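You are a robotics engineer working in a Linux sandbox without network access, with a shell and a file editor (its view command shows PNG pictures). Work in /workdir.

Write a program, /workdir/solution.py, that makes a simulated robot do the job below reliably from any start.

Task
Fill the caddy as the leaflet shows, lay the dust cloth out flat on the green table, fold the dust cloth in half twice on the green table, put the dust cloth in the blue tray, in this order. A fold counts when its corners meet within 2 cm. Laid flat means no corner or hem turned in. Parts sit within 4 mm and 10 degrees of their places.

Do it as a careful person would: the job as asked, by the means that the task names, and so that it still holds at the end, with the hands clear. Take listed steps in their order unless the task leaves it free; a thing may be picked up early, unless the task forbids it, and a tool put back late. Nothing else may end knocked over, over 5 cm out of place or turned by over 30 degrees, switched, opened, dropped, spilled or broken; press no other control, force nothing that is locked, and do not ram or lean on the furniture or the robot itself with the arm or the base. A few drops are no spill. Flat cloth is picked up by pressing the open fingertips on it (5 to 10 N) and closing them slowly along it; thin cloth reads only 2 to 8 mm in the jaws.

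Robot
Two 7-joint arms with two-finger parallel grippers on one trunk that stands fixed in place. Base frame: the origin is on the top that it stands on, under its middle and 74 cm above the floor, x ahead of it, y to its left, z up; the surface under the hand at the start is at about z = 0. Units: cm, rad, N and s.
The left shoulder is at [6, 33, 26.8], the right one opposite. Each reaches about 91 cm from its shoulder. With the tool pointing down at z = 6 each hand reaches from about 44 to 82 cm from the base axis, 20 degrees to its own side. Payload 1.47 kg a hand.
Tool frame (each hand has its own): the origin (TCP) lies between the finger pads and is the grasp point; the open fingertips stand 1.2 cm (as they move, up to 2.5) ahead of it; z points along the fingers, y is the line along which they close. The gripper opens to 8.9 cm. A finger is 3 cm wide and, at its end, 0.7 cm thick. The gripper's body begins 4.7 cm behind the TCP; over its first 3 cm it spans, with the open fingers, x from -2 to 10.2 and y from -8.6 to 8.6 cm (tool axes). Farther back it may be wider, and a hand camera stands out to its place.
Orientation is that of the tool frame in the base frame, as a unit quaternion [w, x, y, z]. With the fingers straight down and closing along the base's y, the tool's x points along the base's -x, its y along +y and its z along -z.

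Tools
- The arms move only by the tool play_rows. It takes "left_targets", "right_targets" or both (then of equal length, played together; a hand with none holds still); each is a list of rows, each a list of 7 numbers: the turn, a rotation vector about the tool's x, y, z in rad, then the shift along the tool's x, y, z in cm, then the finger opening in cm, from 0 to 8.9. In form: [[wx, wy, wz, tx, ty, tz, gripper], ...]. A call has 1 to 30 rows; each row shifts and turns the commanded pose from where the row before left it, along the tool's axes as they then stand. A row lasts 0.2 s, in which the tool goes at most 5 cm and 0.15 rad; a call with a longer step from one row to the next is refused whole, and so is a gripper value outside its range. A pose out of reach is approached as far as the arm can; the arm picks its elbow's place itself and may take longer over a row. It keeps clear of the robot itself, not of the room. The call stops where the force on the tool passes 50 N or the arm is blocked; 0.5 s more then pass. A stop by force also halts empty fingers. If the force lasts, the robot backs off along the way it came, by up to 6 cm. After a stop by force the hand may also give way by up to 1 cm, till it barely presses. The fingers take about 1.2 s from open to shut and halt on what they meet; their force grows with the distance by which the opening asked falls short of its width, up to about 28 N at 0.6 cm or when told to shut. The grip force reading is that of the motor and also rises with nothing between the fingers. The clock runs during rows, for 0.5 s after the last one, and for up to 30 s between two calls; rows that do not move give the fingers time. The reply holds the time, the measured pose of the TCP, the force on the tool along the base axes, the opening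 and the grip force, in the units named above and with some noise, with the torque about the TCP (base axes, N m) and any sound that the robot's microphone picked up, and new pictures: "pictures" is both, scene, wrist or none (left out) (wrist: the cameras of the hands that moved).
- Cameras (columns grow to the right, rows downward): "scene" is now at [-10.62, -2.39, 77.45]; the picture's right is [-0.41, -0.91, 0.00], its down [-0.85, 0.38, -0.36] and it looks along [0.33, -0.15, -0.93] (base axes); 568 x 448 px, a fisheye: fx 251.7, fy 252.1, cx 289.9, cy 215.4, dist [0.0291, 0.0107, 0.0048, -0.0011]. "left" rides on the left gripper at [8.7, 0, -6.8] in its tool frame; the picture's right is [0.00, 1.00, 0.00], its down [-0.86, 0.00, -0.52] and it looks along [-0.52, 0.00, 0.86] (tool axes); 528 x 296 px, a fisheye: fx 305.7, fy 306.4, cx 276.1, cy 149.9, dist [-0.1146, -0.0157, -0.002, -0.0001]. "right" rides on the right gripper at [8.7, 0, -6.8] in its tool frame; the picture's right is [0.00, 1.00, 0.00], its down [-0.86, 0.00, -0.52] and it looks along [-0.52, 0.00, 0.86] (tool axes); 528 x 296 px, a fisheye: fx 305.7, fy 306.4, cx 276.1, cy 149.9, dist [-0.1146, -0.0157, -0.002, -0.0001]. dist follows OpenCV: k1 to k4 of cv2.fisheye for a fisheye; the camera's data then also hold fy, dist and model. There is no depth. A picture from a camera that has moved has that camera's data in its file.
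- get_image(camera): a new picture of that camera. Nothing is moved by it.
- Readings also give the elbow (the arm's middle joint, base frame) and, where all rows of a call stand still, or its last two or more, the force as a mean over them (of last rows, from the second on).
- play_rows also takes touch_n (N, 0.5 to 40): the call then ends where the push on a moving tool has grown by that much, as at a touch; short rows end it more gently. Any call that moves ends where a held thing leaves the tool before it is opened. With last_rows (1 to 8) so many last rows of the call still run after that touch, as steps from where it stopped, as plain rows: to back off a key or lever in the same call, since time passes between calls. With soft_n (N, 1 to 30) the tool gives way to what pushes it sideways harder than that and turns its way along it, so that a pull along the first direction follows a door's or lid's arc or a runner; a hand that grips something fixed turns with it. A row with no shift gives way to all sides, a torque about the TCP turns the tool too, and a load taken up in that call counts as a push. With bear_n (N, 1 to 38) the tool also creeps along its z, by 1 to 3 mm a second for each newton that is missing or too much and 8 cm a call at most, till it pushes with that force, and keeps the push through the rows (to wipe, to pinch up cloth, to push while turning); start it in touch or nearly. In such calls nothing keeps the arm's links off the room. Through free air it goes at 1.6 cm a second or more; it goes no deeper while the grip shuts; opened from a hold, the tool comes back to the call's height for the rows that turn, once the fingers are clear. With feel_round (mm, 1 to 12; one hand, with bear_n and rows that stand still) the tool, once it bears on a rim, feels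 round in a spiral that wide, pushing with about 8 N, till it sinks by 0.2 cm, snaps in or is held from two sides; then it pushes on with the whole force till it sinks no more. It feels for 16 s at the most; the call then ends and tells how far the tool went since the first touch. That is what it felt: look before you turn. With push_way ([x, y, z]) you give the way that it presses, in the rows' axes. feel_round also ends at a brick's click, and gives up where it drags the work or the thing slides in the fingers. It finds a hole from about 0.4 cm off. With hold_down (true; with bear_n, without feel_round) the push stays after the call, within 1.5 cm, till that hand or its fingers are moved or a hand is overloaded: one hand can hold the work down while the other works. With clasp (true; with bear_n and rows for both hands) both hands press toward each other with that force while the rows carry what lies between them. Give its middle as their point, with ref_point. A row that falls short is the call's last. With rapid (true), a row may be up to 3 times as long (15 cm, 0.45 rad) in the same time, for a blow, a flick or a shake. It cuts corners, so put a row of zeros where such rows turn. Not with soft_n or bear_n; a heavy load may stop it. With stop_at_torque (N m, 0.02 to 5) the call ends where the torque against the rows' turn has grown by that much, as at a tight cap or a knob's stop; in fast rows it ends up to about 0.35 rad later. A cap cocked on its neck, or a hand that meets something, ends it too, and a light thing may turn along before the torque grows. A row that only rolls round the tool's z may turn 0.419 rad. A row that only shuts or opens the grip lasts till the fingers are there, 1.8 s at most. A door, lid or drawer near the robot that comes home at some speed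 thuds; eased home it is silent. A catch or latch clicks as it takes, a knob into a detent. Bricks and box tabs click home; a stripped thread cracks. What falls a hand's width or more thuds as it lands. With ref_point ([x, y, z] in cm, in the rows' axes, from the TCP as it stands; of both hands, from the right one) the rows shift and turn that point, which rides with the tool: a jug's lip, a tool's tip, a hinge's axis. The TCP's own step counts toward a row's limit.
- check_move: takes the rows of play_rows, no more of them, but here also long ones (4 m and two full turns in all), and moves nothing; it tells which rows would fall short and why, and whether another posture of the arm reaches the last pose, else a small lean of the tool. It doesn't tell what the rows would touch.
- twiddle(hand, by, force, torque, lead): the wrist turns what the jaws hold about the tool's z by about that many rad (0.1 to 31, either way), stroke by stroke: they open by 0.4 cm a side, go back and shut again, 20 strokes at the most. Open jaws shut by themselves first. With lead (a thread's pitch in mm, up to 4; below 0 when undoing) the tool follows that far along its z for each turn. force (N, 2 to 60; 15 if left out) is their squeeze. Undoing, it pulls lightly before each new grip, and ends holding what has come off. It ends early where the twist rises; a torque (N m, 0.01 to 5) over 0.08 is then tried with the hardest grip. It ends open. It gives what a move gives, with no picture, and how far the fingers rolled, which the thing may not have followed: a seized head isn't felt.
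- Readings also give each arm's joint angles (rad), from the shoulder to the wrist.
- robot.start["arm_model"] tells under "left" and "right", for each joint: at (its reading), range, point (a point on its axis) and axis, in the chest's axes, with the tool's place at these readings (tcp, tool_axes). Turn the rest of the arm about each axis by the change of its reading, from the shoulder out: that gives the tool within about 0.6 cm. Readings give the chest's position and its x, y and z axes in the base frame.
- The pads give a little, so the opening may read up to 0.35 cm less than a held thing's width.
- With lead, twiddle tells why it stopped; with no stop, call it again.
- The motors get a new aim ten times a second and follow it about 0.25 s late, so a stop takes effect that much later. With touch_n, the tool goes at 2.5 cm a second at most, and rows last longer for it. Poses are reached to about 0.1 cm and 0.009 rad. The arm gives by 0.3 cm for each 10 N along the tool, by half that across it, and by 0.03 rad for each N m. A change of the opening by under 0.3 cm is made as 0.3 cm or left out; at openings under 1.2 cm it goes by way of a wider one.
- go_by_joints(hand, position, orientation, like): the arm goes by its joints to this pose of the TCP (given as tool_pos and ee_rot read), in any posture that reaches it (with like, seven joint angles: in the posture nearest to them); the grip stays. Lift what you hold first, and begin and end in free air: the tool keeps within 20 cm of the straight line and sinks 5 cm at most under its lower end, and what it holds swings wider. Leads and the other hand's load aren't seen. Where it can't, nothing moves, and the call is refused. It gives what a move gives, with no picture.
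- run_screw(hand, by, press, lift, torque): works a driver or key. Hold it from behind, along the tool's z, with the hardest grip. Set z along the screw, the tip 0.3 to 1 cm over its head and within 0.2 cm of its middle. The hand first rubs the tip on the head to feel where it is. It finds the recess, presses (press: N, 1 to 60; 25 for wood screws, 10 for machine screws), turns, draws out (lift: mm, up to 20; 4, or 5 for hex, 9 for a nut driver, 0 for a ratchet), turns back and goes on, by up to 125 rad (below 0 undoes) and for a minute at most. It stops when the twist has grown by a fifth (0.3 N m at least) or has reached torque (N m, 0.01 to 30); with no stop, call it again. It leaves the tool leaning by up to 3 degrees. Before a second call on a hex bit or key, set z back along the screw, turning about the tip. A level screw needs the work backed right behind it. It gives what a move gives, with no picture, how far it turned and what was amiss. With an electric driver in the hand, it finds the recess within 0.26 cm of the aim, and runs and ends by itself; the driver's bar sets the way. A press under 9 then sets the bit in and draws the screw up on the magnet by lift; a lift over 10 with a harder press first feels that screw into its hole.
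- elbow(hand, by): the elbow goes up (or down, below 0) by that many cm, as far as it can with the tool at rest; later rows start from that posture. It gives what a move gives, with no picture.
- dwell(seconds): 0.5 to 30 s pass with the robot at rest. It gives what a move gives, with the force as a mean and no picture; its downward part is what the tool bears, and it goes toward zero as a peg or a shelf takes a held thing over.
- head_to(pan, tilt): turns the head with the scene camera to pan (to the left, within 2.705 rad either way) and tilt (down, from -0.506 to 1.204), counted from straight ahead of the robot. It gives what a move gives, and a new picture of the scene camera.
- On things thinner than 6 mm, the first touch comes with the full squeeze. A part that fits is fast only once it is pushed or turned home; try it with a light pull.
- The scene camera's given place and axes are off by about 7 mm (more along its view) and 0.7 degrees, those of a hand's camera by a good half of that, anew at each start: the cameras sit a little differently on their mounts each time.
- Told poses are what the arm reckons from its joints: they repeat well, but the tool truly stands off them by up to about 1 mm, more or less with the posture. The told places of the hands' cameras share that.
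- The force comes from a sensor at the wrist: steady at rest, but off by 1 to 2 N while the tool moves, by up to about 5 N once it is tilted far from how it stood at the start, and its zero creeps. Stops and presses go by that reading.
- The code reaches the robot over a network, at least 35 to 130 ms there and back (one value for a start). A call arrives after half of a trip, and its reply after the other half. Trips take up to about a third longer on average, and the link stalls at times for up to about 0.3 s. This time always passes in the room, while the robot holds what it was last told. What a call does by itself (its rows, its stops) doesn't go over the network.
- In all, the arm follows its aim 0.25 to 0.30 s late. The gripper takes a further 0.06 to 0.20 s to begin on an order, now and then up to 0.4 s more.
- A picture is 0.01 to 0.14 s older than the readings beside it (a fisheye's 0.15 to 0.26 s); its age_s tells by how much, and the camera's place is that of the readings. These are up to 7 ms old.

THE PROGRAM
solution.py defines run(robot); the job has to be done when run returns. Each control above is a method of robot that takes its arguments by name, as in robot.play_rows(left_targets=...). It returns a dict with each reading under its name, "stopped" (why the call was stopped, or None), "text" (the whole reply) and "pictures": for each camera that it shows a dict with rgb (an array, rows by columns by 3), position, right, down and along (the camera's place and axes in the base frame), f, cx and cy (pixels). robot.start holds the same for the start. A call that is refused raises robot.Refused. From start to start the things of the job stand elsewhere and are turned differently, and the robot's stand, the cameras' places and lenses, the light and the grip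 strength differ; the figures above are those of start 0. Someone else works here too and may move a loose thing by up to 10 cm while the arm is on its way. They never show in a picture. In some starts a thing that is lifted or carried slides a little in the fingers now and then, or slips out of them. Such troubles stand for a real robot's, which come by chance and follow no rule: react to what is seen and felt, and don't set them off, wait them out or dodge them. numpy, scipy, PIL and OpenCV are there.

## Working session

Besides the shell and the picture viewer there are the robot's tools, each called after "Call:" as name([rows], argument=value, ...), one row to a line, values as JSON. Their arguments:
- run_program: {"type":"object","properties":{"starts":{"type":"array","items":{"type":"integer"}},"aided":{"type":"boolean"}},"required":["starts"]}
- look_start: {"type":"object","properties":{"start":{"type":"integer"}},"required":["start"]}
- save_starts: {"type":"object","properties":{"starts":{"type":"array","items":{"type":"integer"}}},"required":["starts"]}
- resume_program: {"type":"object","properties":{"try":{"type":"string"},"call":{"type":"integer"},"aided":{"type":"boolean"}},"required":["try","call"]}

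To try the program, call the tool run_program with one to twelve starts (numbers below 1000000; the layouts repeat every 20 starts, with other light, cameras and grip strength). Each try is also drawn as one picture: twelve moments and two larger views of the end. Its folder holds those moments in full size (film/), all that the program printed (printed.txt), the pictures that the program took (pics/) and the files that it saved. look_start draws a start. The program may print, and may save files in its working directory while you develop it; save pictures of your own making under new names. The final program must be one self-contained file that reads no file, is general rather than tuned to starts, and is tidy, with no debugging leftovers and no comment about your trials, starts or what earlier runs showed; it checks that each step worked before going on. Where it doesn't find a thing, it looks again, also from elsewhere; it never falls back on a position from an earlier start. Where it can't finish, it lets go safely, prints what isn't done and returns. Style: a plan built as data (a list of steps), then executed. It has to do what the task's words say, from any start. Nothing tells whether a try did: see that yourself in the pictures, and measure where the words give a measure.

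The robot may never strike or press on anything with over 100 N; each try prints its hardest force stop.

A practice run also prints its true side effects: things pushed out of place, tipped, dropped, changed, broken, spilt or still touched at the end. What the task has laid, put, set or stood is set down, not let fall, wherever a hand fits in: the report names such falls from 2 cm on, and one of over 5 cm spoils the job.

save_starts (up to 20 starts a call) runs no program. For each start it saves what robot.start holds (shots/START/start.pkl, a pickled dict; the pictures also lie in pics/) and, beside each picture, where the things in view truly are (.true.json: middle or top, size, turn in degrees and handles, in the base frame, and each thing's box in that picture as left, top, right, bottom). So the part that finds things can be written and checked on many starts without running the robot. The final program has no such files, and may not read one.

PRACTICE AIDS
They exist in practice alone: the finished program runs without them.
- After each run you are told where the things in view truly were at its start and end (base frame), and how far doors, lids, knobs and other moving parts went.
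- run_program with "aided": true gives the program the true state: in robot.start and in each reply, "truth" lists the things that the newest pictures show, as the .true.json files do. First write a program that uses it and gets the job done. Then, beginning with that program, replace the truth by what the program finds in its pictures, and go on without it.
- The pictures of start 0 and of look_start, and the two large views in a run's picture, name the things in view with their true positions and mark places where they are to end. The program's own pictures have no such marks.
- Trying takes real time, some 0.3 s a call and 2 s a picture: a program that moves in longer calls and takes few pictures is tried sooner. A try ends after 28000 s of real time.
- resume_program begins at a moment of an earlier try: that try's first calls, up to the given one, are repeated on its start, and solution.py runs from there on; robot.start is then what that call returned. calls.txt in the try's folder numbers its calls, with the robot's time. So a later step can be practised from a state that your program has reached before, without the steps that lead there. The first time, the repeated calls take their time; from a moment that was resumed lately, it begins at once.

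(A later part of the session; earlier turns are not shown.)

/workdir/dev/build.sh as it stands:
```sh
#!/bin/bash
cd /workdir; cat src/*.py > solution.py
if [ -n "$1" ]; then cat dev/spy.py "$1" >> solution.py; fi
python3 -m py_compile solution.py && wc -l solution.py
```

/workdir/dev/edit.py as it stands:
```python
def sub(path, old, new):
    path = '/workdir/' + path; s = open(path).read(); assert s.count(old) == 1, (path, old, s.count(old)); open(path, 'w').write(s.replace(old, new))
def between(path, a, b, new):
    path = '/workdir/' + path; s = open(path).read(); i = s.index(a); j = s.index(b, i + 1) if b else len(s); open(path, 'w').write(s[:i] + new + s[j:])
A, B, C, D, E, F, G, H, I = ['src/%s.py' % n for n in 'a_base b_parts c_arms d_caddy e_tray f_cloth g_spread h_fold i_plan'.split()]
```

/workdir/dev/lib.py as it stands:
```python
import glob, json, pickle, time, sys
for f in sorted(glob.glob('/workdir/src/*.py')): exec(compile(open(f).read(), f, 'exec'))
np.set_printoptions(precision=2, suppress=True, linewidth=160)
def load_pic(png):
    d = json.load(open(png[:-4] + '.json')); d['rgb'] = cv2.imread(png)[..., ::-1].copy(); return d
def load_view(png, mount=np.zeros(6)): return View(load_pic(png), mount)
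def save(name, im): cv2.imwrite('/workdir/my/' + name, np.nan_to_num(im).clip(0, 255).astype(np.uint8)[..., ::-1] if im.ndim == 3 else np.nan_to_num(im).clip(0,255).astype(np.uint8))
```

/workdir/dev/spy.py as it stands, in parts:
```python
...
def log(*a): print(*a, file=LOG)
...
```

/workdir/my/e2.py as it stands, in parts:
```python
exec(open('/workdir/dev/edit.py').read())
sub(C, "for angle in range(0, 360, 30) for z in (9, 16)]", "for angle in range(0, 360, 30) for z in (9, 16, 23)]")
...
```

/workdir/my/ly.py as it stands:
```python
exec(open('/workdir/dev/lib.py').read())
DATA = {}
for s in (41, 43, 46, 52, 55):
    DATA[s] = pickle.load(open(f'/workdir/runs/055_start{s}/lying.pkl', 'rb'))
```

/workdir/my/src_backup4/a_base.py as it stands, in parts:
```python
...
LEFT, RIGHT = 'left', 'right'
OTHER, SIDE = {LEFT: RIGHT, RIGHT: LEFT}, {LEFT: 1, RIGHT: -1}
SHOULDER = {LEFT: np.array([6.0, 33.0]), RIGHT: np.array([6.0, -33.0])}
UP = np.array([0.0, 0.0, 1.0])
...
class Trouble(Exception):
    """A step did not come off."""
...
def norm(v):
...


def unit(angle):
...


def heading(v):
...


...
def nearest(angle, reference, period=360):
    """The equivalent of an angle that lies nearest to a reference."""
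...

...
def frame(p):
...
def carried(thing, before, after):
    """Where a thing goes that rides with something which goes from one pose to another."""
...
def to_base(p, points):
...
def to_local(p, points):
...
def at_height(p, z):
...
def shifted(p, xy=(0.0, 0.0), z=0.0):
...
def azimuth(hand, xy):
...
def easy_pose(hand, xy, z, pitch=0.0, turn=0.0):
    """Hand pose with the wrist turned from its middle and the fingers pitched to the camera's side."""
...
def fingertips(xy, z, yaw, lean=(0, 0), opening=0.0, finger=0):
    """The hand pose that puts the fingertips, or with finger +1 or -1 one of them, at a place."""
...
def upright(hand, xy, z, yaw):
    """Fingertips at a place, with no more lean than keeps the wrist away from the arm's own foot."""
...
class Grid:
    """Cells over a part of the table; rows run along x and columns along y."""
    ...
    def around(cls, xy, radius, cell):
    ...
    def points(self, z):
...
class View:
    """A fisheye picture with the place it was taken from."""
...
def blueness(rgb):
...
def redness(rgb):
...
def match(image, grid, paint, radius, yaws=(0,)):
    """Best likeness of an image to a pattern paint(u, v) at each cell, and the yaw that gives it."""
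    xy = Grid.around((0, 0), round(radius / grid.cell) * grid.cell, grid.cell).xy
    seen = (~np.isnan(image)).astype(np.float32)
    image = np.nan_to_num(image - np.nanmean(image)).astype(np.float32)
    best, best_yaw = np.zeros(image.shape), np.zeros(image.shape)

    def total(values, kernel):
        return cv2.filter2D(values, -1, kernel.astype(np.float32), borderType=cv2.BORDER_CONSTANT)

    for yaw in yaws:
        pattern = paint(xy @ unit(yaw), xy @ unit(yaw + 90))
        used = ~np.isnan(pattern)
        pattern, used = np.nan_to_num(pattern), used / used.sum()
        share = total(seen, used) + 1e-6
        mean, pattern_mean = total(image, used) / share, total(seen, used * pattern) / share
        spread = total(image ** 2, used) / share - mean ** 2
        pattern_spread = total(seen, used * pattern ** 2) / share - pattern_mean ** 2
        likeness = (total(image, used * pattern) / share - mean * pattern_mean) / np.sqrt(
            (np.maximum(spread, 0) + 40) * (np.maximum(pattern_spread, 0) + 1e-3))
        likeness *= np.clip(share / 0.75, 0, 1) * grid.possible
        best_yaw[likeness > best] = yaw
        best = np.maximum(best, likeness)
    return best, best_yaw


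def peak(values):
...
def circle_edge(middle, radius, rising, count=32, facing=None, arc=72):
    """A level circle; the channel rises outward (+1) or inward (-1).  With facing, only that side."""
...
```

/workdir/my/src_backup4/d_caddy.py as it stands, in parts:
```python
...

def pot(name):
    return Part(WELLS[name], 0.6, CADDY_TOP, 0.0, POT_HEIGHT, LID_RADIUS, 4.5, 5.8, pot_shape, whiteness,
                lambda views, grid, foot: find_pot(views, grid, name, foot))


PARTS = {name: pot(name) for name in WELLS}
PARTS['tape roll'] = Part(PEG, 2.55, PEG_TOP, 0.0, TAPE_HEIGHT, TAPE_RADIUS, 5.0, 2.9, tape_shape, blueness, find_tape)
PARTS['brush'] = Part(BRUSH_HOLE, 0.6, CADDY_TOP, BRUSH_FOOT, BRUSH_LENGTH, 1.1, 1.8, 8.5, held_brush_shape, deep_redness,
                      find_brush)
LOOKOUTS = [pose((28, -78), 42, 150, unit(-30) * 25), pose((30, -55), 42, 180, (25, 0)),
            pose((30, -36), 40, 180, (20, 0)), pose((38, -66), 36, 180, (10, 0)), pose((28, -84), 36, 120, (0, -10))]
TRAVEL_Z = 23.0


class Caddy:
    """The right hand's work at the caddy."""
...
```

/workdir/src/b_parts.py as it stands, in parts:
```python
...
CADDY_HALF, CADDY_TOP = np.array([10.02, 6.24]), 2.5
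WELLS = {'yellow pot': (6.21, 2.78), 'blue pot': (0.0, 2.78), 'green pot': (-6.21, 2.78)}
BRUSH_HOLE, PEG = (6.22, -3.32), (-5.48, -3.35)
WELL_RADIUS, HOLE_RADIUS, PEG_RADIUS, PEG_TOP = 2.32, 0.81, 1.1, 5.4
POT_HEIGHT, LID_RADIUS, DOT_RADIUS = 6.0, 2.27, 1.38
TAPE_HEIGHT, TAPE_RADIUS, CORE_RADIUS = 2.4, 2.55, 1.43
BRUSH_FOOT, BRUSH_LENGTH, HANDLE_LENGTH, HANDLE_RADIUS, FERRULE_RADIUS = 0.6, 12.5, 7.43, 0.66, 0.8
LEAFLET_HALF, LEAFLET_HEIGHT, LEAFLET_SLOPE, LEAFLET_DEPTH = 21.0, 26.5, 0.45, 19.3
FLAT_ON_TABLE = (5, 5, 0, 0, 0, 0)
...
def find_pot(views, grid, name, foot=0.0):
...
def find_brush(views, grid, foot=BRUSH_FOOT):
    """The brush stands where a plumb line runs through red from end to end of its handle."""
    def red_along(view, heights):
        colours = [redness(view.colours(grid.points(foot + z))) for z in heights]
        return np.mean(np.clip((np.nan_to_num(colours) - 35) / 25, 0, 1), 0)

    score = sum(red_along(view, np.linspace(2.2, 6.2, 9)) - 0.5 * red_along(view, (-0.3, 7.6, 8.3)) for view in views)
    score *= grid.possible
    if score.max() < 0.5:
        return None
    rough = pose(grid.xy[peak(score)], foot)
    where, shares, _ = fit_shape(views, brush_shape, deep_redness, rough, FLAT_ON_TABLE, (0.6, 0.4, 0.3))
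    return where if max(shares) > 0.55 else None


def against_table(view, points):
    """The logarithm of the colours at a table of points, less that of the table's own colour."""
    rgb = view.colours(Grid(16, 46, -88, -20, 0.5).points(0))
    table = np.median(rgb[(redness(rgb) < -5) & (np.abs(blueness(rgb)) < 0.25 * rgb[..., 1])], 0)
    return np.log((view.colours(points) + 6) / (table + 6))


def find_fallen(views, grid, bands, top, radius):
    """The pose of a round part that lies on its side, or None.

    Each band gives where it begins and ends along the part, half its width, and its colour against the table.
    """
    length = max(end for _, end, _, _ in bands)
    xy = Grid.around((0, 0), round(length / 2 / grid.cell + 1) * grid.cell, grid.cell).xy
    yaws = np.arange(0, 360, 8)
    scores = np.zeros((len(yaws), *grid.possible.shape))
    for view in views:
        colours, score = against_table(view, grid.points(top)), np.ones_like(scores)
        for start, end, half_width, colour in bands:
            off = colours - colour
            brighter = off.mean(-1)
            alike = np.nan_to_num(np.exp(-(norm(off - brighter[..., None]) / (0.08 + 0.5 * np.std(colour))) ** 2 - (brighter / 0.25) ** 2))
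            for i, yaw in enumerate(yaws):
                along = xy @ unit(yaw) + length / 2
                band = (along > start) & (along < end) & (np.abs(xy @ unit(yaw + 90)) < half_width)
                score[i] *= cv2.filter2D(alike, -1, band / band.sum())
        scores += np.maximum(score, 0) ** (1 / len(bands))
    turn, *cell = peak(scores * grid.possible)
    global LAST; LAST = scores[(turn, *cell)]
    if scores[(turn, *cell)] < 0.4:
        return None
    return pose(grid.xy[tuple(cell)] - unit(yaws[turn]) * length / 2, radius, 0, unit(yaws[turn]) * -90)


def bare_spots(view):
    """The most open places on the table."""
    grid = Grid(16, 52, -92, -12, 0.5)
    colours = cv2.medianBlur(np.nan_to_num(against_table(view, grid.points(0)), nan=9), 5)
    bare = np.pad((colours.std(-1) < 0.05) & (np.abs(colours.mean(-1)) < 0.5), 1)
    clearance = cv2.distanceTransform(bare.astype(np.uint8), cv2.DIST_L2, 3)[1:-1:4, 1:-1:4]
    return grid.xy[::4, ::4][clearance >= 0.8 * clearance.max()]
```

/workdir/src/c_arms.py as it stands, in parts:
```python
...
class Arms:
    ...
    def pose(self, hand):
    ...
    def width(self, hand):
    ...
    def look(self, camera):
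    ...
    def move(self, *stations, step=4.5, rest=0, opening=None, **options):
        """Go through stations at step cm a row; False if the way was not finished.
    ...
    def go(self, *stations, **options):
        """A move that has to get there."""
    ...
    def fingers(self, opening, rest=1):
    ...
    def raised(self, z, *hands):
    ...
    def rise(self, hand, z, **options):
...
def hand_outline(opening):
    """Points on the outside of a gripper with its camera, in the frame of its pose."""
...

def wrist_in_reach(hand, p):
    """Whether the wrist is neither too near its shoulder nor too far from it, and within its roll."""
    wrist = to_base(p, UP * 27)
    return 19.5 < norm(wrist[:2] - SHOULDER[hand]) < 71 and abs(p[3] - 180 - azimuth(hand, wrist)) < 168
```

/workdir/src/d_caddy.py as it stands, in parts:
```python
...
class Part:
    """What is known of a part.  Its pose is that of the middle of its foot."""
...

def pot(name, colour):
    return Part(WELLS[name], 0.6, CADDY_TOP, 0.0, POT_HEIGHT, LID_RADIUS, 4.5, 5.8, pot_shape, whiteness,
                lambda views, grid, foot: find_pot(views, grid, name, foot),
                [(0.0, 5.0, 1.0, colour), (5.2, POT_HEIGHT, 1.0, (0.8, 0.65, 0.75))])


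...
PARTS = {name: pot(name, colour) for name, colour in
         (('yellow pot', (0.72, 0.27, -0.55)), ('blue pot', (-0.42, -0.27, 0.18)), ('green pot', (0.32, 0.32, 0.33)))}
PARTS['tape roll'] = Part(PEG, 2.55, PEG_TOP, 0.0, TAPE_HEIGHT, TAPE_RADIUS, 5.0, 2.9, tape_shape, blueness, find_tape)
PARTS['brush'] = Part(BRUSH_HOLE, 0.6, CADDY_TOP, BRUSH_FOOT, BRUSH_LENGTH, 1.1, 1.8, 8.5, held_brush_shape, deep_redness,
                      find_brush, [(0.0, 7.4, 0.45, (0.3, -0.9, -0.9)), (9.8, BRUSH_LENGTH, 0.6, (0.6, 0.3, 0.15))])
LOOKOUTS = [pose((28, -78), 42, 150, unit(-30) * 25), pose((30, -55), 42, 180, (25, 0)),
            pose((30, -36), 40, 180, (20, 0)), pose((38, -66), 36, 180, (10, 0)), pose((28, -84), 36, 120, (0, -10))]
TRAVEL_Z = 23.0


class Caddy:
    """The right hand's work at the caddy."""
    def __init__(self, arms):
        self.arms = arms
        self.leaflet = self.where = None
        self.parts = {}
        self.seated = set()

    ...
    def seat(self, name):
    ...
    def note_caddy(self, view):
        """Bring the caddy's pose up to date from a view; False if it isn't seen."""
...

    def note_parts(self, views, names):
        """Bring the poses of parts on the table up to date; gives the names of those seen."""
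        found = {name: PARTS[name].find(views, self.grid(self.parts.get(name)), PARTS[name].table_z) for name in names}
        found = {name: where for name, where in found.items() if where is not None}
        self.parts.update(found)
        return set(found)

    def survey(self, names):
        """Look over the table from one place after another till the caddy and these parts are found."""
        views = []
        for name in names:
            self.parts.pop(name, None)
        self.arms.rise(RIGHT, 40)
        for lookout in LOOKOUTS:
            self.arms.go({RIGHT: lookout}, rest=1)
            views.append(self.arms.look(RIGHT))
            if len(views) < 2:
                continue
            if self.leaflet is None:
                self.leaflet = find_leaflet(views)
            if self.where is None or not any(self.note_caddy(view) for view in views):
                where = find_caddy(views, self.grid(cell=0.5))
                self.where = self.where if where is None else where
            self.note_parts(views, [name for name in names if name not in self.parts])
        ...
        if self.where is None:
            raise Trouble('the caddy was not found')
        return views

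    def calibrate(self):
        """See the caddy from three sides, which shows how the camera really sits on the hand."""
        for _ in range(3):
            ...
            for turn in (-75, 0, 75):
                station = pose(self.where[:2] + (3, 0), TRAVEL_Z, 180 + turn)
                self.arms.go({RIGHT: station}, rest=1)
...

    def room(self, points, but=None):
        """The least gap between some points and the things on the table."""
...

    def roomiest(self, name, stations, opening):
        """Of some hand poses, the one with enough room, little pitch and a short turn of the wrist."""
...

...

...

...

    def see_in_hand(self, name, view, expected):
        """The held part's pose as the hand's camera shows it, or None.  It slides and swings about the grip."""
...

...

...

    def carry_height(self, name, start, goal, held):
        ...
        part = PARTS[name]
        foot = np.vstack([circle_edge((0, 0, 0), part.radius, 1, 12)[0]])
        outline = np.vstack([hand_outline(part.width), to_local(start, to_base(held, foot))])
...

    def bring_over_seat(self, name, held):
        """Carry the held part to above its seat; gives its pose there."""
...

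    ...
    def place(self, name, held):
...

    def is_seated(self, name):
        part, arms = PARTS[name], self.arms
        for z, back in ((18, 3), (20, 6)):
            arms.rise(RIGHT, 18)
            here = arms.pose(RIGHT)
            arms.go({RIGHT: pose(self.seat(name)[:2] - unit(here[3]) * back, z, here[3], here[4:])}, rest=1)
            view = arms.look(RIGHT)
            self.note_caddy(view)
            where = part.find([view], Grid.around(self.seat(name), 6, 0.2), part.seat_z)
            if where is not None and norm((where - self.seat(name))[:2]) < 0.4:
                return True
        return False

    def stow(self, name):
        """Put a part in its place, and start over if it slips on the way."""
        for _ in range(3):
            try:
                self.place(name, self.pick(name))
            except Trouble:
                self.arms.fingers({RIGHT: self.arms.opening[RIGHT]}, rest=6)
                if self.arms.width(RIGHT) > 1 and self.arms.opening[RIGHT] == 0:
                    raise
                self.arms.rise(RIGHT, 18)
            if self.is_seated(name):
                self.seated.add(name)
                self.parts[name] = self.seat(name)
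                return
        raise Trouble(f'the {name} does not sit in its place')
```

```bash
cd /workdir; cat > my/ly4.py <<'E'
exec(open('/workdir/my/ly.py').read())
TN={'yellow pot':'yellow paint sample','blue pot':'blue paint sample','green pot':'green paint sample','brush':'round sash brush'}
COL={'yellow pot':(0.7,0.24,-0.52),'blue pot':(-0.33,-0.18,0.25),'green pot':(0.22,0.22,0.26)}
for hw,top in ((1.0,4.3),(1.7,3.7),(2.0,3.2)):
  E=[];F=[]
  for s,(out,staged,mount,where,leaflet,parts,_) in DATA.items():
    T={t['name']:t for _,_,tr in out for t in tr}
    views=[View(p,mount[RIGHT]) for tag,p,_ in out if tag=='lookout']
    c=Caddy(None); c.leaflet=leaflet; c.where=where
    for name,tn in TN.items():
        t=T[tn]; part=PARTS[name]
        bands=[(0.2,4.5,hw,COL[name]),(4.8,6,hw,(0.8,0.6,0.73))] if name!='brush' else [(0,7.2,hw/3,(0.47,-0.52,-0.43)),(9.6,12.5,hw/2.5,(0.5,0.22,0.12))]
        row=[]
        for vs,grid in ((views[:2],c.grid(cell=0.3)),([View(p,mount[RIGHT]) for tag,p,_ in out if tag==name],c.grid(t['centre'][:2],0.3))):
            w=find_fallen(vs,grid,bands,top if name!='brush' else top/3,part.radius)
            if w is None: row+=[np.nan,np.nan,LAST/len(vs)]; continue
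            mid=to_base(w,UP*part.height/2); h=heading(frame(w)[:2,2])
            row+=[norm(mid[:2]-t['centre'][:2]),abs(nearest(h-t['yaw']-90,0,180)),LAST/len(vs)]
        (E if t['tilt']>80 else F).append([name=='brush']+row)
  E=np.array(E);F=np.array(F)
  print(hw,top); 
  for b in (0,1):
    e=E[E[:,0]==b,1:]; print(' mean',np.nanmean(e,0),'max',np.nanmax(e,0),'min',np.nanmin(e,0), 'nan',np.isnan(e).sum(0)[[0,3]], 'false',F[F[:,0]==b][:,[3,6]].max(0))
E
python3 my/ly4.py
```

```text
1.0 4.3
 mean [0.52 4.58 0.74 0.55 4.42 0.78] max [ 1.25 19.    0.91  0.99 11.    0.88] min [0.14 0.   0.34 0.14 0.   0.65] nan [0 0] false [0.61 0.71]
 mean [0.23 4.5  0.78 0.27 4.5  0.71] max [ 0.32 13.    0.83  0.41 13.    0.74] min [0.14 1.   0.74 0.14 1.   0.68] nan [0 0] false [0.19 0.36]
1.7 3.7
 mean [0.38 4.42 0.68 0.43 6.75 0.71] max [ 0.9  19.    0.87  1.   19.    0.83] min [0.14 0.   0.34 0.14 1.   0.55] nan [0 0] false [0.49 0.64]
 mean [0.26 4.5  0.72 0.22 4.5  0.66] max [ 0.32 13.    0.74  0.28 13.    0.69] min [0.22 1.   0.7  0.14 1.   0.63] nan [0 0] false [0.17 0.35]
2.0 3.2
 mean [ 4.24 10.75  0.64  0.35  4.42  0.67] max [47.25 84.    0.81  0.73 19.    0.82] min [0.14 0.   0.32 0.14 0.   0.54] nan [0 0] false [0.45 0.59]
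 mean [0.26 4.5  0.67 0.22 4.5  0.61] max [ 0.32 13.    0.68  0.28 13.    0.63] min [0.22 1.   0.65 0.14 1.   0.57] nan [0 0] false [0.17 0.34]
```

```bash
cd /workdir; cat > my/ly5.py <<'E'
exec(open('/workdir/my/ly.py').read())
TN={'yellow pot':'yellow paint sample','blue pot':'blue paint sample','green pot':'green paint sample','brush':'round sash brush'}
COL={'yellow pot':(0.7,0.24,-0.52),'blue pot':(-0.33,-0.18,0.25),'green pot':(0.24,0.24,0.28)}
hw,top=1.2,4.2
for s,(out,staged,mount,where,leaflet,parts,_) in DATA.items():
    T={t['name']:t for _,_,tr in out for t in tr}
    views=[View(p,mount[RIGHT]) for tag,p,_ in out if tag=='lookout']
    c=Caddy(None); c.leaflet=leaflet; c.where=where; row=[s]
    for name,tn in TN.items():
        t=T[tn]; part=PARTS[name]
        bands=[(0.2,4.5,hw,COL[name]),(4.8,6,hw,(0.8,0.6,0.73))] if name!='brush' else [(0,7.2,hw/3,(0.47,-0.52,-0.43)),(9.6,12.5,hw/2.5,(0.5,0.22,0.12))]
        row.append(name[:3])
        for vs in (views[:2],views):
            grid=c.grid(cell=0.4); grid.possible&=norm(grid.xy-t['centre'][:2])>9
            w=find_fallen(vs,grid,bands,top if name!='brush' else top/3,part.radius)
            row+=['%.2f'%LAST, '' if w is None else w[:2].round()]
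    print(*row)
    print('   spots', [bare_spots(v).tolist()[::3] for v in views[1:2]])
E
python3 my/ly5.py
```

```text
41 yel 0.13  0.30  blu 0.19  0.45 [ 28. -69.] gre 1.19 [ 29. -21.] 2.57 [ 44. -41.] bru 0.34  0.85 [ 32. -91.]
   spots [[[30.0, -62.0], [32.0, -60.0], [34.0, -64.0], [34.0, -58.0]]]
43 yel 0.09  0.35  blu 0.25  0.61 [ 40. -85.] gre 1.30 [ 22. -16.] 2.90 [ 39. -40.] bru 0.37  0.83 [ 17. -71.]
   spots [[[24.0, -84.0], [26.0, -84.0], [28.0, -84.0], [32.0, -44.0], [34.0, -44.0], [36.0, -44.0]]]
46 yel 0.26  0.70 [ 26. -64.] blu 0.33  0.75 [ 36. -45.] gre 1.29 [ 43. -21.] 2.60 [ 43. -21.] bru 0.52 [ 49. -71.] 1.01 [ 49. -71.]
   spots [[[22.0, -86.0], [24.0, -86.0], [26.0, -84.0], [30.0, -86.0], [32.0, -84.0], [38.0, -86.0], [42.0, -86.0]]]
52 yel 0.09  0.17  blu 0.28  0.60 [ 46. -44.] gre 1.35 [ 45. -13.] 2.71 [ 39. -57.] bru 0.28  0.72 [ 17. -58.]
   spots [[[24.0, -84.0], [24.0, -34.0], [26.0, -34.0], [44.0, -84.0]]]
55 yel 0.15  0.33  blu 0.54 [ 50. -75.] 1.21 [ 50. -75.] gre 0.85 [ 25. -20.] 1.74 [  9. -23.] bru 0.37  0.87 [ 31. -78.]
   spots [[[26.0, -66.0], [30.0, -64.0], [32.0, -64.0], [34.0, -66.0]]]
```

```bash
cd /workdir; python3 - <<'E'
exec(open('/workdir/dev/edit.py').read())
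between(B, "def find_fallen(", "def bare_spots", '''def find_fallen(views, grid, bands, length, radius):
    """The pose of a round part that lies on its side, or None.

    Each band is where a colour begins and ends along the part, and that colour against the table's.
    """
    xy = Grid.around((0, 0), round(7 / grid.cell) * grid.cell, grid.cell).xy
    yaws = np.arange(0, 360, 8)
    scores = np.zeros((len(yaws), *grid.possible.shape))
    for view in views:
        colours, score = against_table(view, grid.points(2 * radius - 0.3)), np.ones_like(scores)
        for start, end, colour in bands:
            brighter = (colours - colour).mean(-1)
            off_tint = norm(colours - colour - brighter[..., None]) / (0.08 + 0.5 * np.std(colour))
            alike = np.nan_to_num(np.exp(-off_tint ** 2 - (brighter / 0.25) ** 2))
            for i, yaw in enumerate(yaws):
                along, across = xy @ unit(yaw) + length / 2, np.abs(xy @ unit(yaw + 90)) / radius
                band, beside = ((along > start) & (along < end) & wide for wide in (across < 0.55, np.abs(across - 1.8) < 0.3))
                score[i] *= np.maximum(cv2.filter2D(alike, -1, band / band.sum() - beside / beside.sum()), 0)
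        scores += np.sqrt(score) * grid.possible
    turn, *cell = peak(scores)
    global LAST; LAST = scores.max()
    if scores.max() < 0.3 + 0.13 * len(views):
        return None
    return pose(grid.xy[tuple(cell)] - unit(yaws[turn]) * length / 2, radius, 0, unit(yaws[turn]) * -90)


''')
sub(D, "[(0.0, 5.0, 1.0, colour), (5.2, POT_HEIGHT, 1.0, (0.8, 0.65, 0.75))]", "[(0.2, 4.5, colour), (4.8, POT_HEIGHT, (0.8, 0.6, 0.73))]")
sub(D, "(0.72, 0.27, -0.55)), ('blue pot', (-0.42, -0.27, 0.18)), ('green pot', (0.32, 0.32, 0.33))", "(0.7, 0.24, -0.52)), ('blue pot', (-0.33, -0.18, 0.25)), ('green pot', (0.29, 0.29, 0.33))")
sub(D, "[(0.0, 7.4, 0.45, (0.3, -0.9, -0.9)), (9.8, BRUSH_LENGTH, 0.6, (0.6, 0.3, 0.15))]", "[(0.0, 7.2, (0.47, -0.52, -0.43)), (9.6, BRUSH_LENGTH, (0.5, 0.22, 0.12))]")
sub(D, "BRUSH_LENGTH, 1.1, 1.8", "BRUSH_LENGTH, 0.9, 1.8")
E
cat > my/ly5.py <<'E'
exec(open('/workdir/my/ly.py').read())
TN={'yellow pot':'yellow paint sample','blue pot':'blue paint sample','green pot':'green paint sample','brush':'round sash brush'}
for s,(out,staged,mount,where,leaflet,parts,_) in DATA.items():
    T={t['name']:t for _,_,tr in out for t in tr}
    views=[View(p,mount[RIGHT]) for tag,p,_ in out if tag=='lookout']
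    c=Caddy(None); c.leaflet=leaflet; c.where=where
    for name,tn in TN.items():
        t=T[tn]; part=PARTS[name]; row=[s,name[:3],t['tilt']]
        for vs in (views[:2],views,[View(p,mount[RIGHT]) for tag,p,_ in out if tag==name]):
            grid=c.grid(t['centre'][:2] if len(vs)==1 else None,0.3)
            w=find_fallen(vs,grid,part.bands,part.height,part.radius); row+=['| %.2f'%LAST]
            if w is not None: row+=['e%.1f'%norm(to_base(w,UP*part.height/2)[:2]-t['centre'][:2]), round(nearest(heading(frame(w)[:2,2])-t['yaw']-90,0,180))]
            grid.possible&=norm(grid.xy-t['centre'][:2])>9
            w=find_fallen(vs,grid,part.bands,part.height,part.radius)
            row+=['f%.2f'%LAST, '' if w is None else w[:2].round()]
        print(*row)
E
python3 my/ly5.py
```

```text
41 yel 89 | 1.37 e0.1 -19 f0.11  | 3.00 e0.1 -19 f0.25  | 0.60 e0.4 -11 f0.02 
41 blu 0 | 0.97 e0.9 -6 f0.09  | 2.03 e0.9 -14 f0.20  | 0.68 e1.0 30 f0.06 
41 gre 89 | 1.20 e0.9 -4 f0.62 [ 43. -39.] | 2.96 e0.6 -4 f1.39 [ 43. -39.] | 0.78 e0.8 -4 f0.13 
41 bru 12 | 0.31 f0.22  | 0.44 f0.44  | 0.27 f0.13 
43 yel 89 | 1.42 e0.2 3 f0.08  | 3.33 e0.2 3 f0.27  | 0.60 e0.4 3 f0.21 
43 blu 0 | 0.69 e1.0 -67 f0.14  | 1.35 e1.0 -67 f0.36  | 0.39 f0.05 
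43 gre 89 | 1.58 e0.7 -2 f0.85 [ 52. -45.] | 3.90 e0.7 -2 f1.90 [ 52. -45.] | 0.72 e0.3 -2 f0.32 
43 bru 88 | 1.41 e0.2 -2 f0.20  | 3.60 e0.2 -2 f0.40  | 0.65 e0.2 -2 f0.10 
46 yel 89 | 1.63 e0.4 2 f0.22  | 4.02 e0.4 2 f0.56  | 0.73 e0.2 2 f0.18 
46 blu 89 | 1.50 e0.2 -7 f0.28  | 3.81 e0.2 -7 f0.58  | 0.84 e0.2 -7 f0.06 
46 gre 89 | 1.76 e0.1 -1 f0.74 [ 18. -29.] | 4.29 e0.1 -1 f1.41 [ 23. -26.] | 0.84 e0.1 -1 f0.29 
46 bru 88 | 1.52 e0.2 -13 f0.19  | 3.62 e0.3 -13 f0.37  | 0.72 e0.2 -13 f0.09 
52 yel 89 | 1.44 e0.3 8 f0.08  | 3.52 e0.3 8 f0.14  | 0.80 e0.2 8 f0.06 
52 blu 89 | 1.34 e0.5 -2 f0.24  | 3.06 e0.6 6 f0.48  | 0.78 e0.2 -2 f0.05 
52 gre 89 | 1.27 e0.7 0 f0.82 [33. -8.] | 3.02 e0.7 0 f1.48 [43. -7.] | 0.49 e0.8 -8 f0.25 
52 bru 88 | 1.47 e0.3 2 f0.16  | 3.60 e0.3 2 f0.36  | 0.69 e0.2 2 f0.14 
55 yel 89 | 0.68 e0.6 -7 f0.16  | 2.89 e0.9 -7 f0.34  | 0.69 e0.2 -7 f0.04 
55 blu 89 | 1.54 e0.3 -6 f0.48  | 3.89 e0.3 -6 f1.05 [ 50. -75.] | 0.75 e0.6 2 f0.13 
55 gre 0 | 1.10 e1.0 1 f0.54  | 2.32 e1.0 1 f1.10 [ 36. -14.] | 0.64 e1.0 -19 f0.22 
55 bru 88 | 1.53 e0.1 -1 f0.29  | 3.53 e0.1 -1 f0.66  | 0.62 e0.1 -1 f0.09 
```

```bash
cd /workdir; cat > my/e3.py <<'E'
exec(open('/workdir/dev/edit.py').read())
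sub(B, "    global LAST; LAST = scores.max()\n", "")
sub(B, '''    return pose(grid.xy[tuple(cell)] - unit(yaws[turn]) * length / 2, radius, 0, unit(yaws[turn]) * -90)
''', '''    middle = pose(grid.xy[tuple(cell)], radius, yaws[turn], unit(yaws[turn]) * -88)
    return np.concatenate([to_base(middle, UP * -length / 2), middle[3:]])
''')
sub(B, "    return where if max(shares) > 0.55 else None\n", '''    fallen = find_fallen(views, Grid.around(where, 9, 0.3), BRUSH_BANDS, BRUSH_LENGTH, BRUSH_RADIUS)
    return where if max(shares) > 0.55 and fallen is None else None
''')
sub(B, "BRUSH_FOOT, BRUSH_LENGTH, HANDLE_LENGTH, HANDLE_RADIUS, FERRULE_RADIUS = 0.6, 12.5, 7.43, 0.66, 0.8\n", '''BRUSH_FOOT, BRUSH_LENGTH, BRUSH_RADIUS = 0.6, 12.5, 0.9
HANDLE_LENGTH, HANDLE_RADIUS, FERRULE_RADIUS = 7.43, 0.66, 0.8
BRUSH_BANDS = [(0.0, 7.2, (0.47, -0.52, -0.43)), (9.6, BRUSH_LENGTH, (0.5, 0.22, 0.12))]
PAINTS = {'yellow pot': (0.7, 0.24, -0.52), 'blue pot': (-0.33, -0.18, 0.25), 'green pot': (0.29, 0.29, 0.33)}
''')
sub(B, "clearance >= 0.8 * clearance.max()", "clearance >= 0.7 * clearance.max()")
sub(B, '''    table = np.median(rgb[(redness(rgb) < -5) & (np.abs(blueness(rgb)) < 0.25 * rgb[..., 1])], 0)
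    return np.log((view.colours(points) + 6) / (table + 6))
''', '''    green = rgb[(redness(rgb) < -5) & (np.abs(blueness(rgb)) < 0.25 * rgb[..., 1])]
    return np.log((view.colours(points) + 6) / (np.median(green, 0) + 6 if len(green) else np.nan))
''')
sub(A, '''    seen = (~np.isnan(image)).astype(np.float32)
    image = np.nan_to_num(image - np.nanmean(image)).astype(np.float32)
''', '''    seen = (~np.isnan(image)).astype(np.float32)
    image = np.nan_to_num(image - np.nansum(image) / max(seen.sum(), 1)).astype(np.float32)
''')
between(C, "def wrist_in_reach", None, '''def wrist_in_reach(hand, p):
    """Whether the wrist is neither too near its shoulder nor too far from it, and within its roll.

    A hand that is pitched far has to point to its own side, or its elbow swings out there.
    """
    wrist = to_base(p, UP * 27)
    reach, turn = norm(wrist[:2] - SHOULDER[hand]), p[3] - 180 - azimuth(hand, wrist)
    if norm(p[4:]) > 40:
        return 26 < reach < 66 and 15 < SIDE[hand] * turn < 125
    return 19.5 < reach < 71 and abs(turn) < 168
''')
between(D, "def pot(name", "LOOKOUTS", '''def pot(name):
    return Part(WELLS[name], 0.6, CADDY_TOP, 0.0, POT_HEIGHT, LID_RADIUS, 4.5, 5.8, pot_shape, whiteness,
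                lambda views, grid, foot: find_pot(views, grid, name, foot),
                [(0.2, 4.5, PAINTS[name]), (4.8, POT_HEIGHT, (0.8, 0.6, 0.73))])


def lies(where):
    return norm(where[4:]) > 45


PARTS = {name: pot(name) for name in WELLS}
PARTS['tape roll'] = Part(PEG, 2.55, PEG_TOP, 0.0, TAPE_HEIGHT, TAPE_RADIUS, 5.0, 2.9, tape_shape, blueness, find_tape)
PARTS['brush'] = Part(BRUSH_HOLE, 0.6, CADDY_TOP, BRUSH_FOOT, BRUSH_LENGTH, BRUSH_RADIUS, 1.8, 8.5, held_brush_shape,
                      deep_redness, find_brush, BRUSH_BANDS)
''')
sub(D, "        self.leaflet = self.where = None\n", "        self.leaflet = self.where = self.table_view = None\n")
between(D, "    def note_parts(", "    def survey", '''    def note_parts(self, views, names):
        """Bring the poses of parts that stand on the table up to date; gives the names of those seen."""
        found = {name: PARTS[name].find(views, self.grid(self.parts.get(name)), PARTS[name].table_z) for name in names}
        found = {name: where for name, where in found.items() if where is not None}
        self.parts.update(found)
        return set(found)

    def note_stray(self, views, name):
        """Look for a part that has landed on the caddy or lies on its side; False if it isn't seen."""
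        part = PARTS[name]
        where = part.find(views, Grid.around(self.where, 10, 0.3), CADDY_TOP)
        if where is None and part.bands:
            where = find_fallen(views, self.grid(self.parts.get(name), 0.4), part.bands, part.height, part.radius)
        self.parts.pop(name, None)
        self.parts.update({} if where is None else {name: where})
        return where is not None

''')
sub(D, '''            if len(views) < 2:
                continue
''', '''            if len(views) < 2:
                continue
            self.table_view = views[1]
''')
sub(D, '''            raise Trouble('the caddy was not found')
        return views
''', '''            raise Trouble('the caddy was not found')
        for name in set(names) - set(self.parts):
            self.note_stray(views, name)
        return views
''')
between(D, "    def roomiest(", "    def see_in_hand", '''    def room_at(self, name, p, opening):
        """The least gap round the hand as it comes down to a pose."""
        outline = hand_outline(opening)
        return self.room(to_base(p, outline) + np.multiply.outer((0, 2, 4), UP)[:, None], name)

    def roomiest(self, name, stations, opening):
        """Of some hand poses, the one with enough room, little pitch and a short turn of the wrist."""
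        yaw = self.arms.pose(RIGHT)[3]

        def merit(p):
            turns = abs(p[3] - yaw) + abs(p[3] - 180 - azimuth(RIGHT, p))
            return min(self.room_at(name, p, opening), 2.0) - norm(p[4:]) / 15 - turns / 400

        stations = [p for p in stations if wrist_in_reach(RIGHT, p)]
        if not stations:
            raise Trouble(f'the {name} is out of reach')
        return max(stations, key=merit)

    def grasp_pose(self, name):
        """A part that lies is best taken with the hand leaning toward its top, since it can then be stood up."""
        part, where = PARTS[name], self.parts[name]
        opening = part.width + 1.6
        if not lies(where):
            return self.roomiest(name, [easy_pose(RIGHT, where, where[2] + part.grip_z, pitch, turn)
                                        for turn in range(-160, 161, 10) for pitch in (0, -12, 12, -22)], opening)
        spot = to_base(where, UP * min(part.grip_z, part.height - 1.3))
        yaw, opposite = (nearest(where[3] + turn, azimuth(RIGHT, spot) + 180) for turn in (180, 0))
        leaning = fingertips(spot, 0.8, yaw, unit(yaw) * 24)
        if wrist_in_reach(RIGHT, leaning) and self.room_at(name, leaning, opening) > 0.5:
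            return leaning
        return self.roomiest(name, [upright(RIGHT, spot, 0.3, either) for either in (yaw, opposite)], opening)

    def pick(self, name):
        """Take a part up; gives its pose at the moment of gripping."""
        part, arms = PARTS[name], self.arms
        loose, opening = [other for other in PARTS if other not in self.seated], part.width + 1.6
        for _ in range(6):
            if name not in self.parts:
                self.survey(loose)
            if name not in self.parts:
                raise Trouble(f'the {name} was not found')
            aim = self.grasp_pose(name)
            hover = at_height(aim, max(self.parts[name][2] + part.height + 4.5, 11))
            if name == 'brush':
                hover = shifted(hover, unit(aim[3]) * -3)
            arms.go({RIGHT: at_height(arms.pose(RIGHT), CLEAR_Z)}, {RIGHT: at_height(hover, CLEAR_Z)}, {RIGHT: hover},
                    opening={RIGHT: opening}, rest=1)
            view = arms.look(RIGHT)
            self.note_caddy(view)
            if name not in self.note_parts([view], loose) and not self.note_stray([view], name):
                continue
            grasp = self.grasp_pose(name)
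            if norm((grasp - aim)[:3]) > 1.2 or abs(grasp[3] - aim[3]) > 21:
                continue
            arms.go({RIGHT: at_height(grasp, hover[2] - 1)})
            if arms.move({RIGHT: grasp}, step=0.5, touch_n=6) or lies(self.parts[name]):
                arms.fingers({RIGHT: 0})
                if abs(arms.width(RIGHT) - part.width) < 0.6:
                    return self.parts.pop(name)
                arms.fingers({RIGHT: opening})
            arms.rise(RIGHT, hover[2])
        raise Trouble(f'the {name} could not be gripped')

    def put_down(self, name, held, pitch=None):
        """Set the held part down on a bare place, with the hand pitched as it is or otherwise."""
        part, arms = PARTS[name], self.arms
        here = arms.pose(RIGHT)
        pitch = here[4:] @ -unit(here[3]) if pitch is None else pitch
        rims = np.vstack([circle_edge(UP * z, part.radius, 1)[0] for z in (0, part.height)])
        z = -to_base(carried(held, here, easy_pose(RIGHT, here, 0, pitch)), rims)[:, 2].min()
        goal = self.roomiest(name, [easy_pose(RIGHT, spot, z, pitch, turn) for spot in bare_spots(self.table_view)
                                    for turn in (-110, -90, -70, -50, 70, 110)], part.width + 1.6)
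        over = at_height(goal, CLEAR_Z + 2)
        arms.go(arms.raised(CLEAR_Z + 2, RIGHT), {RIGHT: pose(over, over[2], over[3])}, {RIGHT: over},
                {RIGHT: shifted(goal, z=1.5)}, step=3, rest=1)
        arms.move({RIGHT: shifted(goal, z=-1)}, step=0.3, touch_n=3)
        arms.fingers({RIGHT: part.width + 1.6}, rest=4)
        arms.go({RIGHT: over}, {RIGHT: pose(over, over[2], over[3])}, step=3)

''')
sub(D, "TRAVEL_Z = 23.0\n", "CLEAR_Z = 18.0\n")
sub(D, "pose(self.where[:2] + (3, 0), TRAVEL_Z, 180 + turn)", "pose(self.where[:2] + (3, 0), CLEAR_Z + 5, 180 + turn)")
between(D, "        foot = np.vstack([circle_edge((0, 0, 0), part.radius, 1, 12)[0]])", "    def bring_over_seat", '''        foot = to_base(held, circle_edge((0, 0, 0), part.radius, 1, 12)[0])
        outline = np.vstack([hand_outline(part.width), to_local(start, foot)])
        path = np.linspace(start, goal, 30)
        z = goal[2] - part.seat_z + max(part.rim_z, 3.7) + 1.0
        while z < CLEAR_Z + 7 and self.room(np.array([to_base(at_height(p, z), outline) for p in path])) < 1.2:
            z += 1.0
        return z

''')
between(D, "    def is_seated(", None, '''    def is_seated(self, name):
        part, arms = PARTS[name], self.arms
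        for z, back in ((CLEAR_Z, 3), (CLEAR_Z + 2, 6)):
            here = arms.pose(RIGHT)
            lean = here[4:] * min(1, 22 / (norm(here[4:]) + 0.1))
            arms.go(arms.raised(CLEAR_Z, RIGHT), {RIGHT: pose(self.seat(name)[:2] - unit(here[3]) * back, z, here[3], lean)}, rest=1)
            view = arms.look(RIGHT)
            self.note_caddy(view)
            where = part.find([view], Grid.around(self.seat(name), 6, 0.2), part.seat_z)
            if where is not None and norm((where - self.seat(name))[:2]) < 0.4:
                return True
        return False

    def stow(self, name):
        """Put a part in its place.  If it slips on the way, start over; a pot that has toppled is first stood up."""
        arms = self.arms
        for _ in range(6):
            held, grip = self.pick(name), arms.pose(RIGHT)
            can_rise = frame(held)[:, 2] @ frame(grip)[:, 2] > 0.3
            try:
                if not can_rise or lies(held) and name != 'brush':
                    self.put_down(name, held, 55 if can_rise else None)
                    continue
                self.place(name, held)
            except Trouble:
                arms.fingers({RIGHT: arms.opening[RIGHT]}, rest=6)
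                if arms.width(RIGHT) > 1 and arms.opening[RIGHT] == 0:
                    self.put_down(name, carried(held, grip, arms.pose(RIGHT)))
                    continue
            if self.is_seated(name):
                self.seated.add(name)
                self.parts[name] = self.seat(name)
                return
        raise Trouble(f'the {name} does not sit in its place')
''')
E
python3 my/e3.py; dev/build.sh; python3 - <<'E'
exec(open('/workdir/my/ly.py').read())
class FA:
    def pose(s,h): return pose((30,-60),20,150)
for s,(out,staged,mount,where,leaflet,parts,_) in DATA.items():
    views=[View(p,mount[RIGHT]) for tag,p,_ in out if tag=='lookout']
    c=Caddy(FA()); c.leaflet=leaflet; c.where=where; c.table_view=views[1]
    t0=time.time(); c.note_parts(views,list(PARTS)); t1=time.time()
    for n in set(PARTS)-set(c.parts): c.note_stray(views,n)
    print(s,'%.1f %.1f'%(t1-t0,time.time()-t1), len(bare_spots(views[1])))
    for n,w in c.parts.items():
        t0=time.time(); g=c.grasp_pose(n); print('  ',n,w.round(1),g.round(1),'%.1f'%c.room_at(n,g,PARTS[n].width+1.6),'rise %.2f'%(frame(w)[:,2]@frame(g)[:,2]),'%.2fs'%(time.time()-t0))
    t0=time.time(); g=c.roomiest('x',[easy_pose(RIGHT,sp,5,55,t) for sp in bare_spots(views[1]) for t in (-110,-90,-70,-50,70,110)],6); print('   stand at',g.round(),c.room_at('x',g,6).round(1),'%.2fs'%(time.time()-t0))
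E
```

```text
1724 solution.py
41 1.3 2.3 21
   blue pot [ 45.2 -74.5   0.    0.    0.    0. ] [ 45.2 -74.5   5.8 133.4   0.   -0. ] 3.9 rise 1.00 0.05s
   tape roll [ 29.8 -75.7   0.    0.    0.    0. ] [ 29.8 -75.7   2.9 109.1   0.   -0. ] 2.0 rise 1.00 0.06s
   brush [ 46.7 -63.4   0.6   0.    0.    0. ] [ 46.7 -63.4   9.1 143.2   0.   -0. ] 5.2 rise 1.00 0.05s
   yellow pot [ 39.9 -47.4   2.2 120.   44.  -76.2] [ 37.  -42.4   3.2 300.   12.  -20.8] 10.3 rise 0.44 0.00s
   green pot [ 17.4 -68.4   2.2 352.  -87.1  12.2] [ 23.1 -69.2   3.2 172.  -23.8   3.3] 1.8 rise 0.44 0.00s
   stand at [ 34. -62.   5.  84.  -6. -55.] 2.1 0.03s
43 1.2 3.2 31
   blue pot [ 45.7 -41.5   0.    0.    0.    0. ] [ 45.7 -41.5   5.8 157.9   0.   -0. ] 8.5 rise 1.00 0.05s
   tape roll [ 47.7 -59.3   0.    0.    0.    0. ] [ 47.7 -59.3   2.9 147.8   0.   -0. ] 3.7 rise 1.00 0.05s
   yellow pot [ 38.3 -60.2   2.2 120.   44.  -76.2] [ 36.  -56.1   2.9 120.   -0.    0. ] 0.6 rise 0.03 0.00s
   brush [ 43.7 -74.7   0.7 136.   63.3 -61.1] [ 37.6 -68.8   2.9 136.   -0.    0. ] 1.8 rise 0.03 0.00s
   green pot [ 41.8 -82.9   2.2 136.   63.3 -61.1] [ 38.4 -79.6   2.9 136.   -0.    0. ] -0.5 rise 0.03 0.00s
   stand at [ 44. -28.   5. 137.  41. -37.] 6.8 0.03s
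46 1.0 4.2 30
   tape roll [ 34.2 -44.6   0.    0.    0.    0. ] [ 34.2 -44.6   2.9 157.7   0.   -0. ] 4.1 rise 1.00 0.05s
   yellow pot [ 38.8 -74.6   2.2 160.   82.7 -30.1] [ 34.4 -73.    2.9 160.   -0.    0. ] -1.7 rise 0.03 0.00s
   blue pot [ 37.2 -63.4   2.2 200.   82.7  30.1] [ 31.8 -65.3   3.2  20.   22.6   8.2] 1.6 rise 0.44 0.00s
   brush [ 51.9 -72.5   0.7 160.   82.7 -30.1] [ 43.9 -69.6   2.9 160.   -0.    0. ] -0.6 rise 0.03 0.00s
   green pot [ 32.2 -77.4   2.2 152.   77.7 -41.3] [ 27.2 -74.7   3.2 -28.   21.2 -11.3] 2.0 rise 0.44 0.00s
   stand at [ 42. -30.   5. 135.  39. -39.] 9.1 0.04s
52 1.0 4.5 51
   tape roll [ 39.  -47.5   0.    0.    0.    0. ] [ 39.  -47.5   2.9 166.3   0.   -0. ] 3.0 rise 1.00 0.05s
   yellow pot [ 39.1 -68.1   2.2 104.   21.3 -85.4] [ 37.7 -62.5   3.2 284.    5.8 -23.3] 1.3 rise 0.44 0.00s
   blue pot [ 51.9 -61.8   2.2 240.   44.   76.2] [ 49.  -66.8   3.2  60.   12.   20.8] 0.6 rise 0.44 0.00s
   brush [ 38.3 -79.7   0.7 144.   71.2 -51.7] [ 30.5 -74.1   3.2 -36.   19.4 -14.1] 3.1 rise 0.44 0.00s
   green pot [ 47.4 -41.4   2.2 152.   77.7 -41.3] [ 42.4 -38.7   3.2 332.   21.2 -11.3] 2.0 rise 0.44 0.00s
   stand at [ 46. -18.   5. 151.  48. -27.] 16.5 0.06s
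55 1.2 3.4 22
   green pot [ 43.1 -71.5   0.    0.    0.    0. ] [ 43.1 -71.5   5.8 133.9   0.   -0. ] 4.0 rise 1.00 0.05s
   tape roll [ 50.9 -76.3   0.    0.    0.    0. ] [ 50.9 -76.3   2.9 136.    0.   -0. ] 2.4 rise 1.00 0.05s
   yellow pot [ 19.9 -49.4   2.2 240.   44.   76.2] [ 17.6 -53.5   2.9 240.   -0.    0. ] 2.6 rise 0.03 0.00s
   blue pot [ 49.  -86.9   2.2 136.   63.3 -61.1] [ 45.6 -83.6   2.9 136.   -0.    0. ] 1.7 rise 0.03 0.00s
   brush [ 40.7 -52.6   0.7 112.   33.  -81.6] [ 37.2 -43.7   3.2 292.    9.  -22.3] 9.6 rise 0.44 0.00s
   stand at [ 30. -60.   5.  82.  -8. -54.] 2.2 0.03s
```

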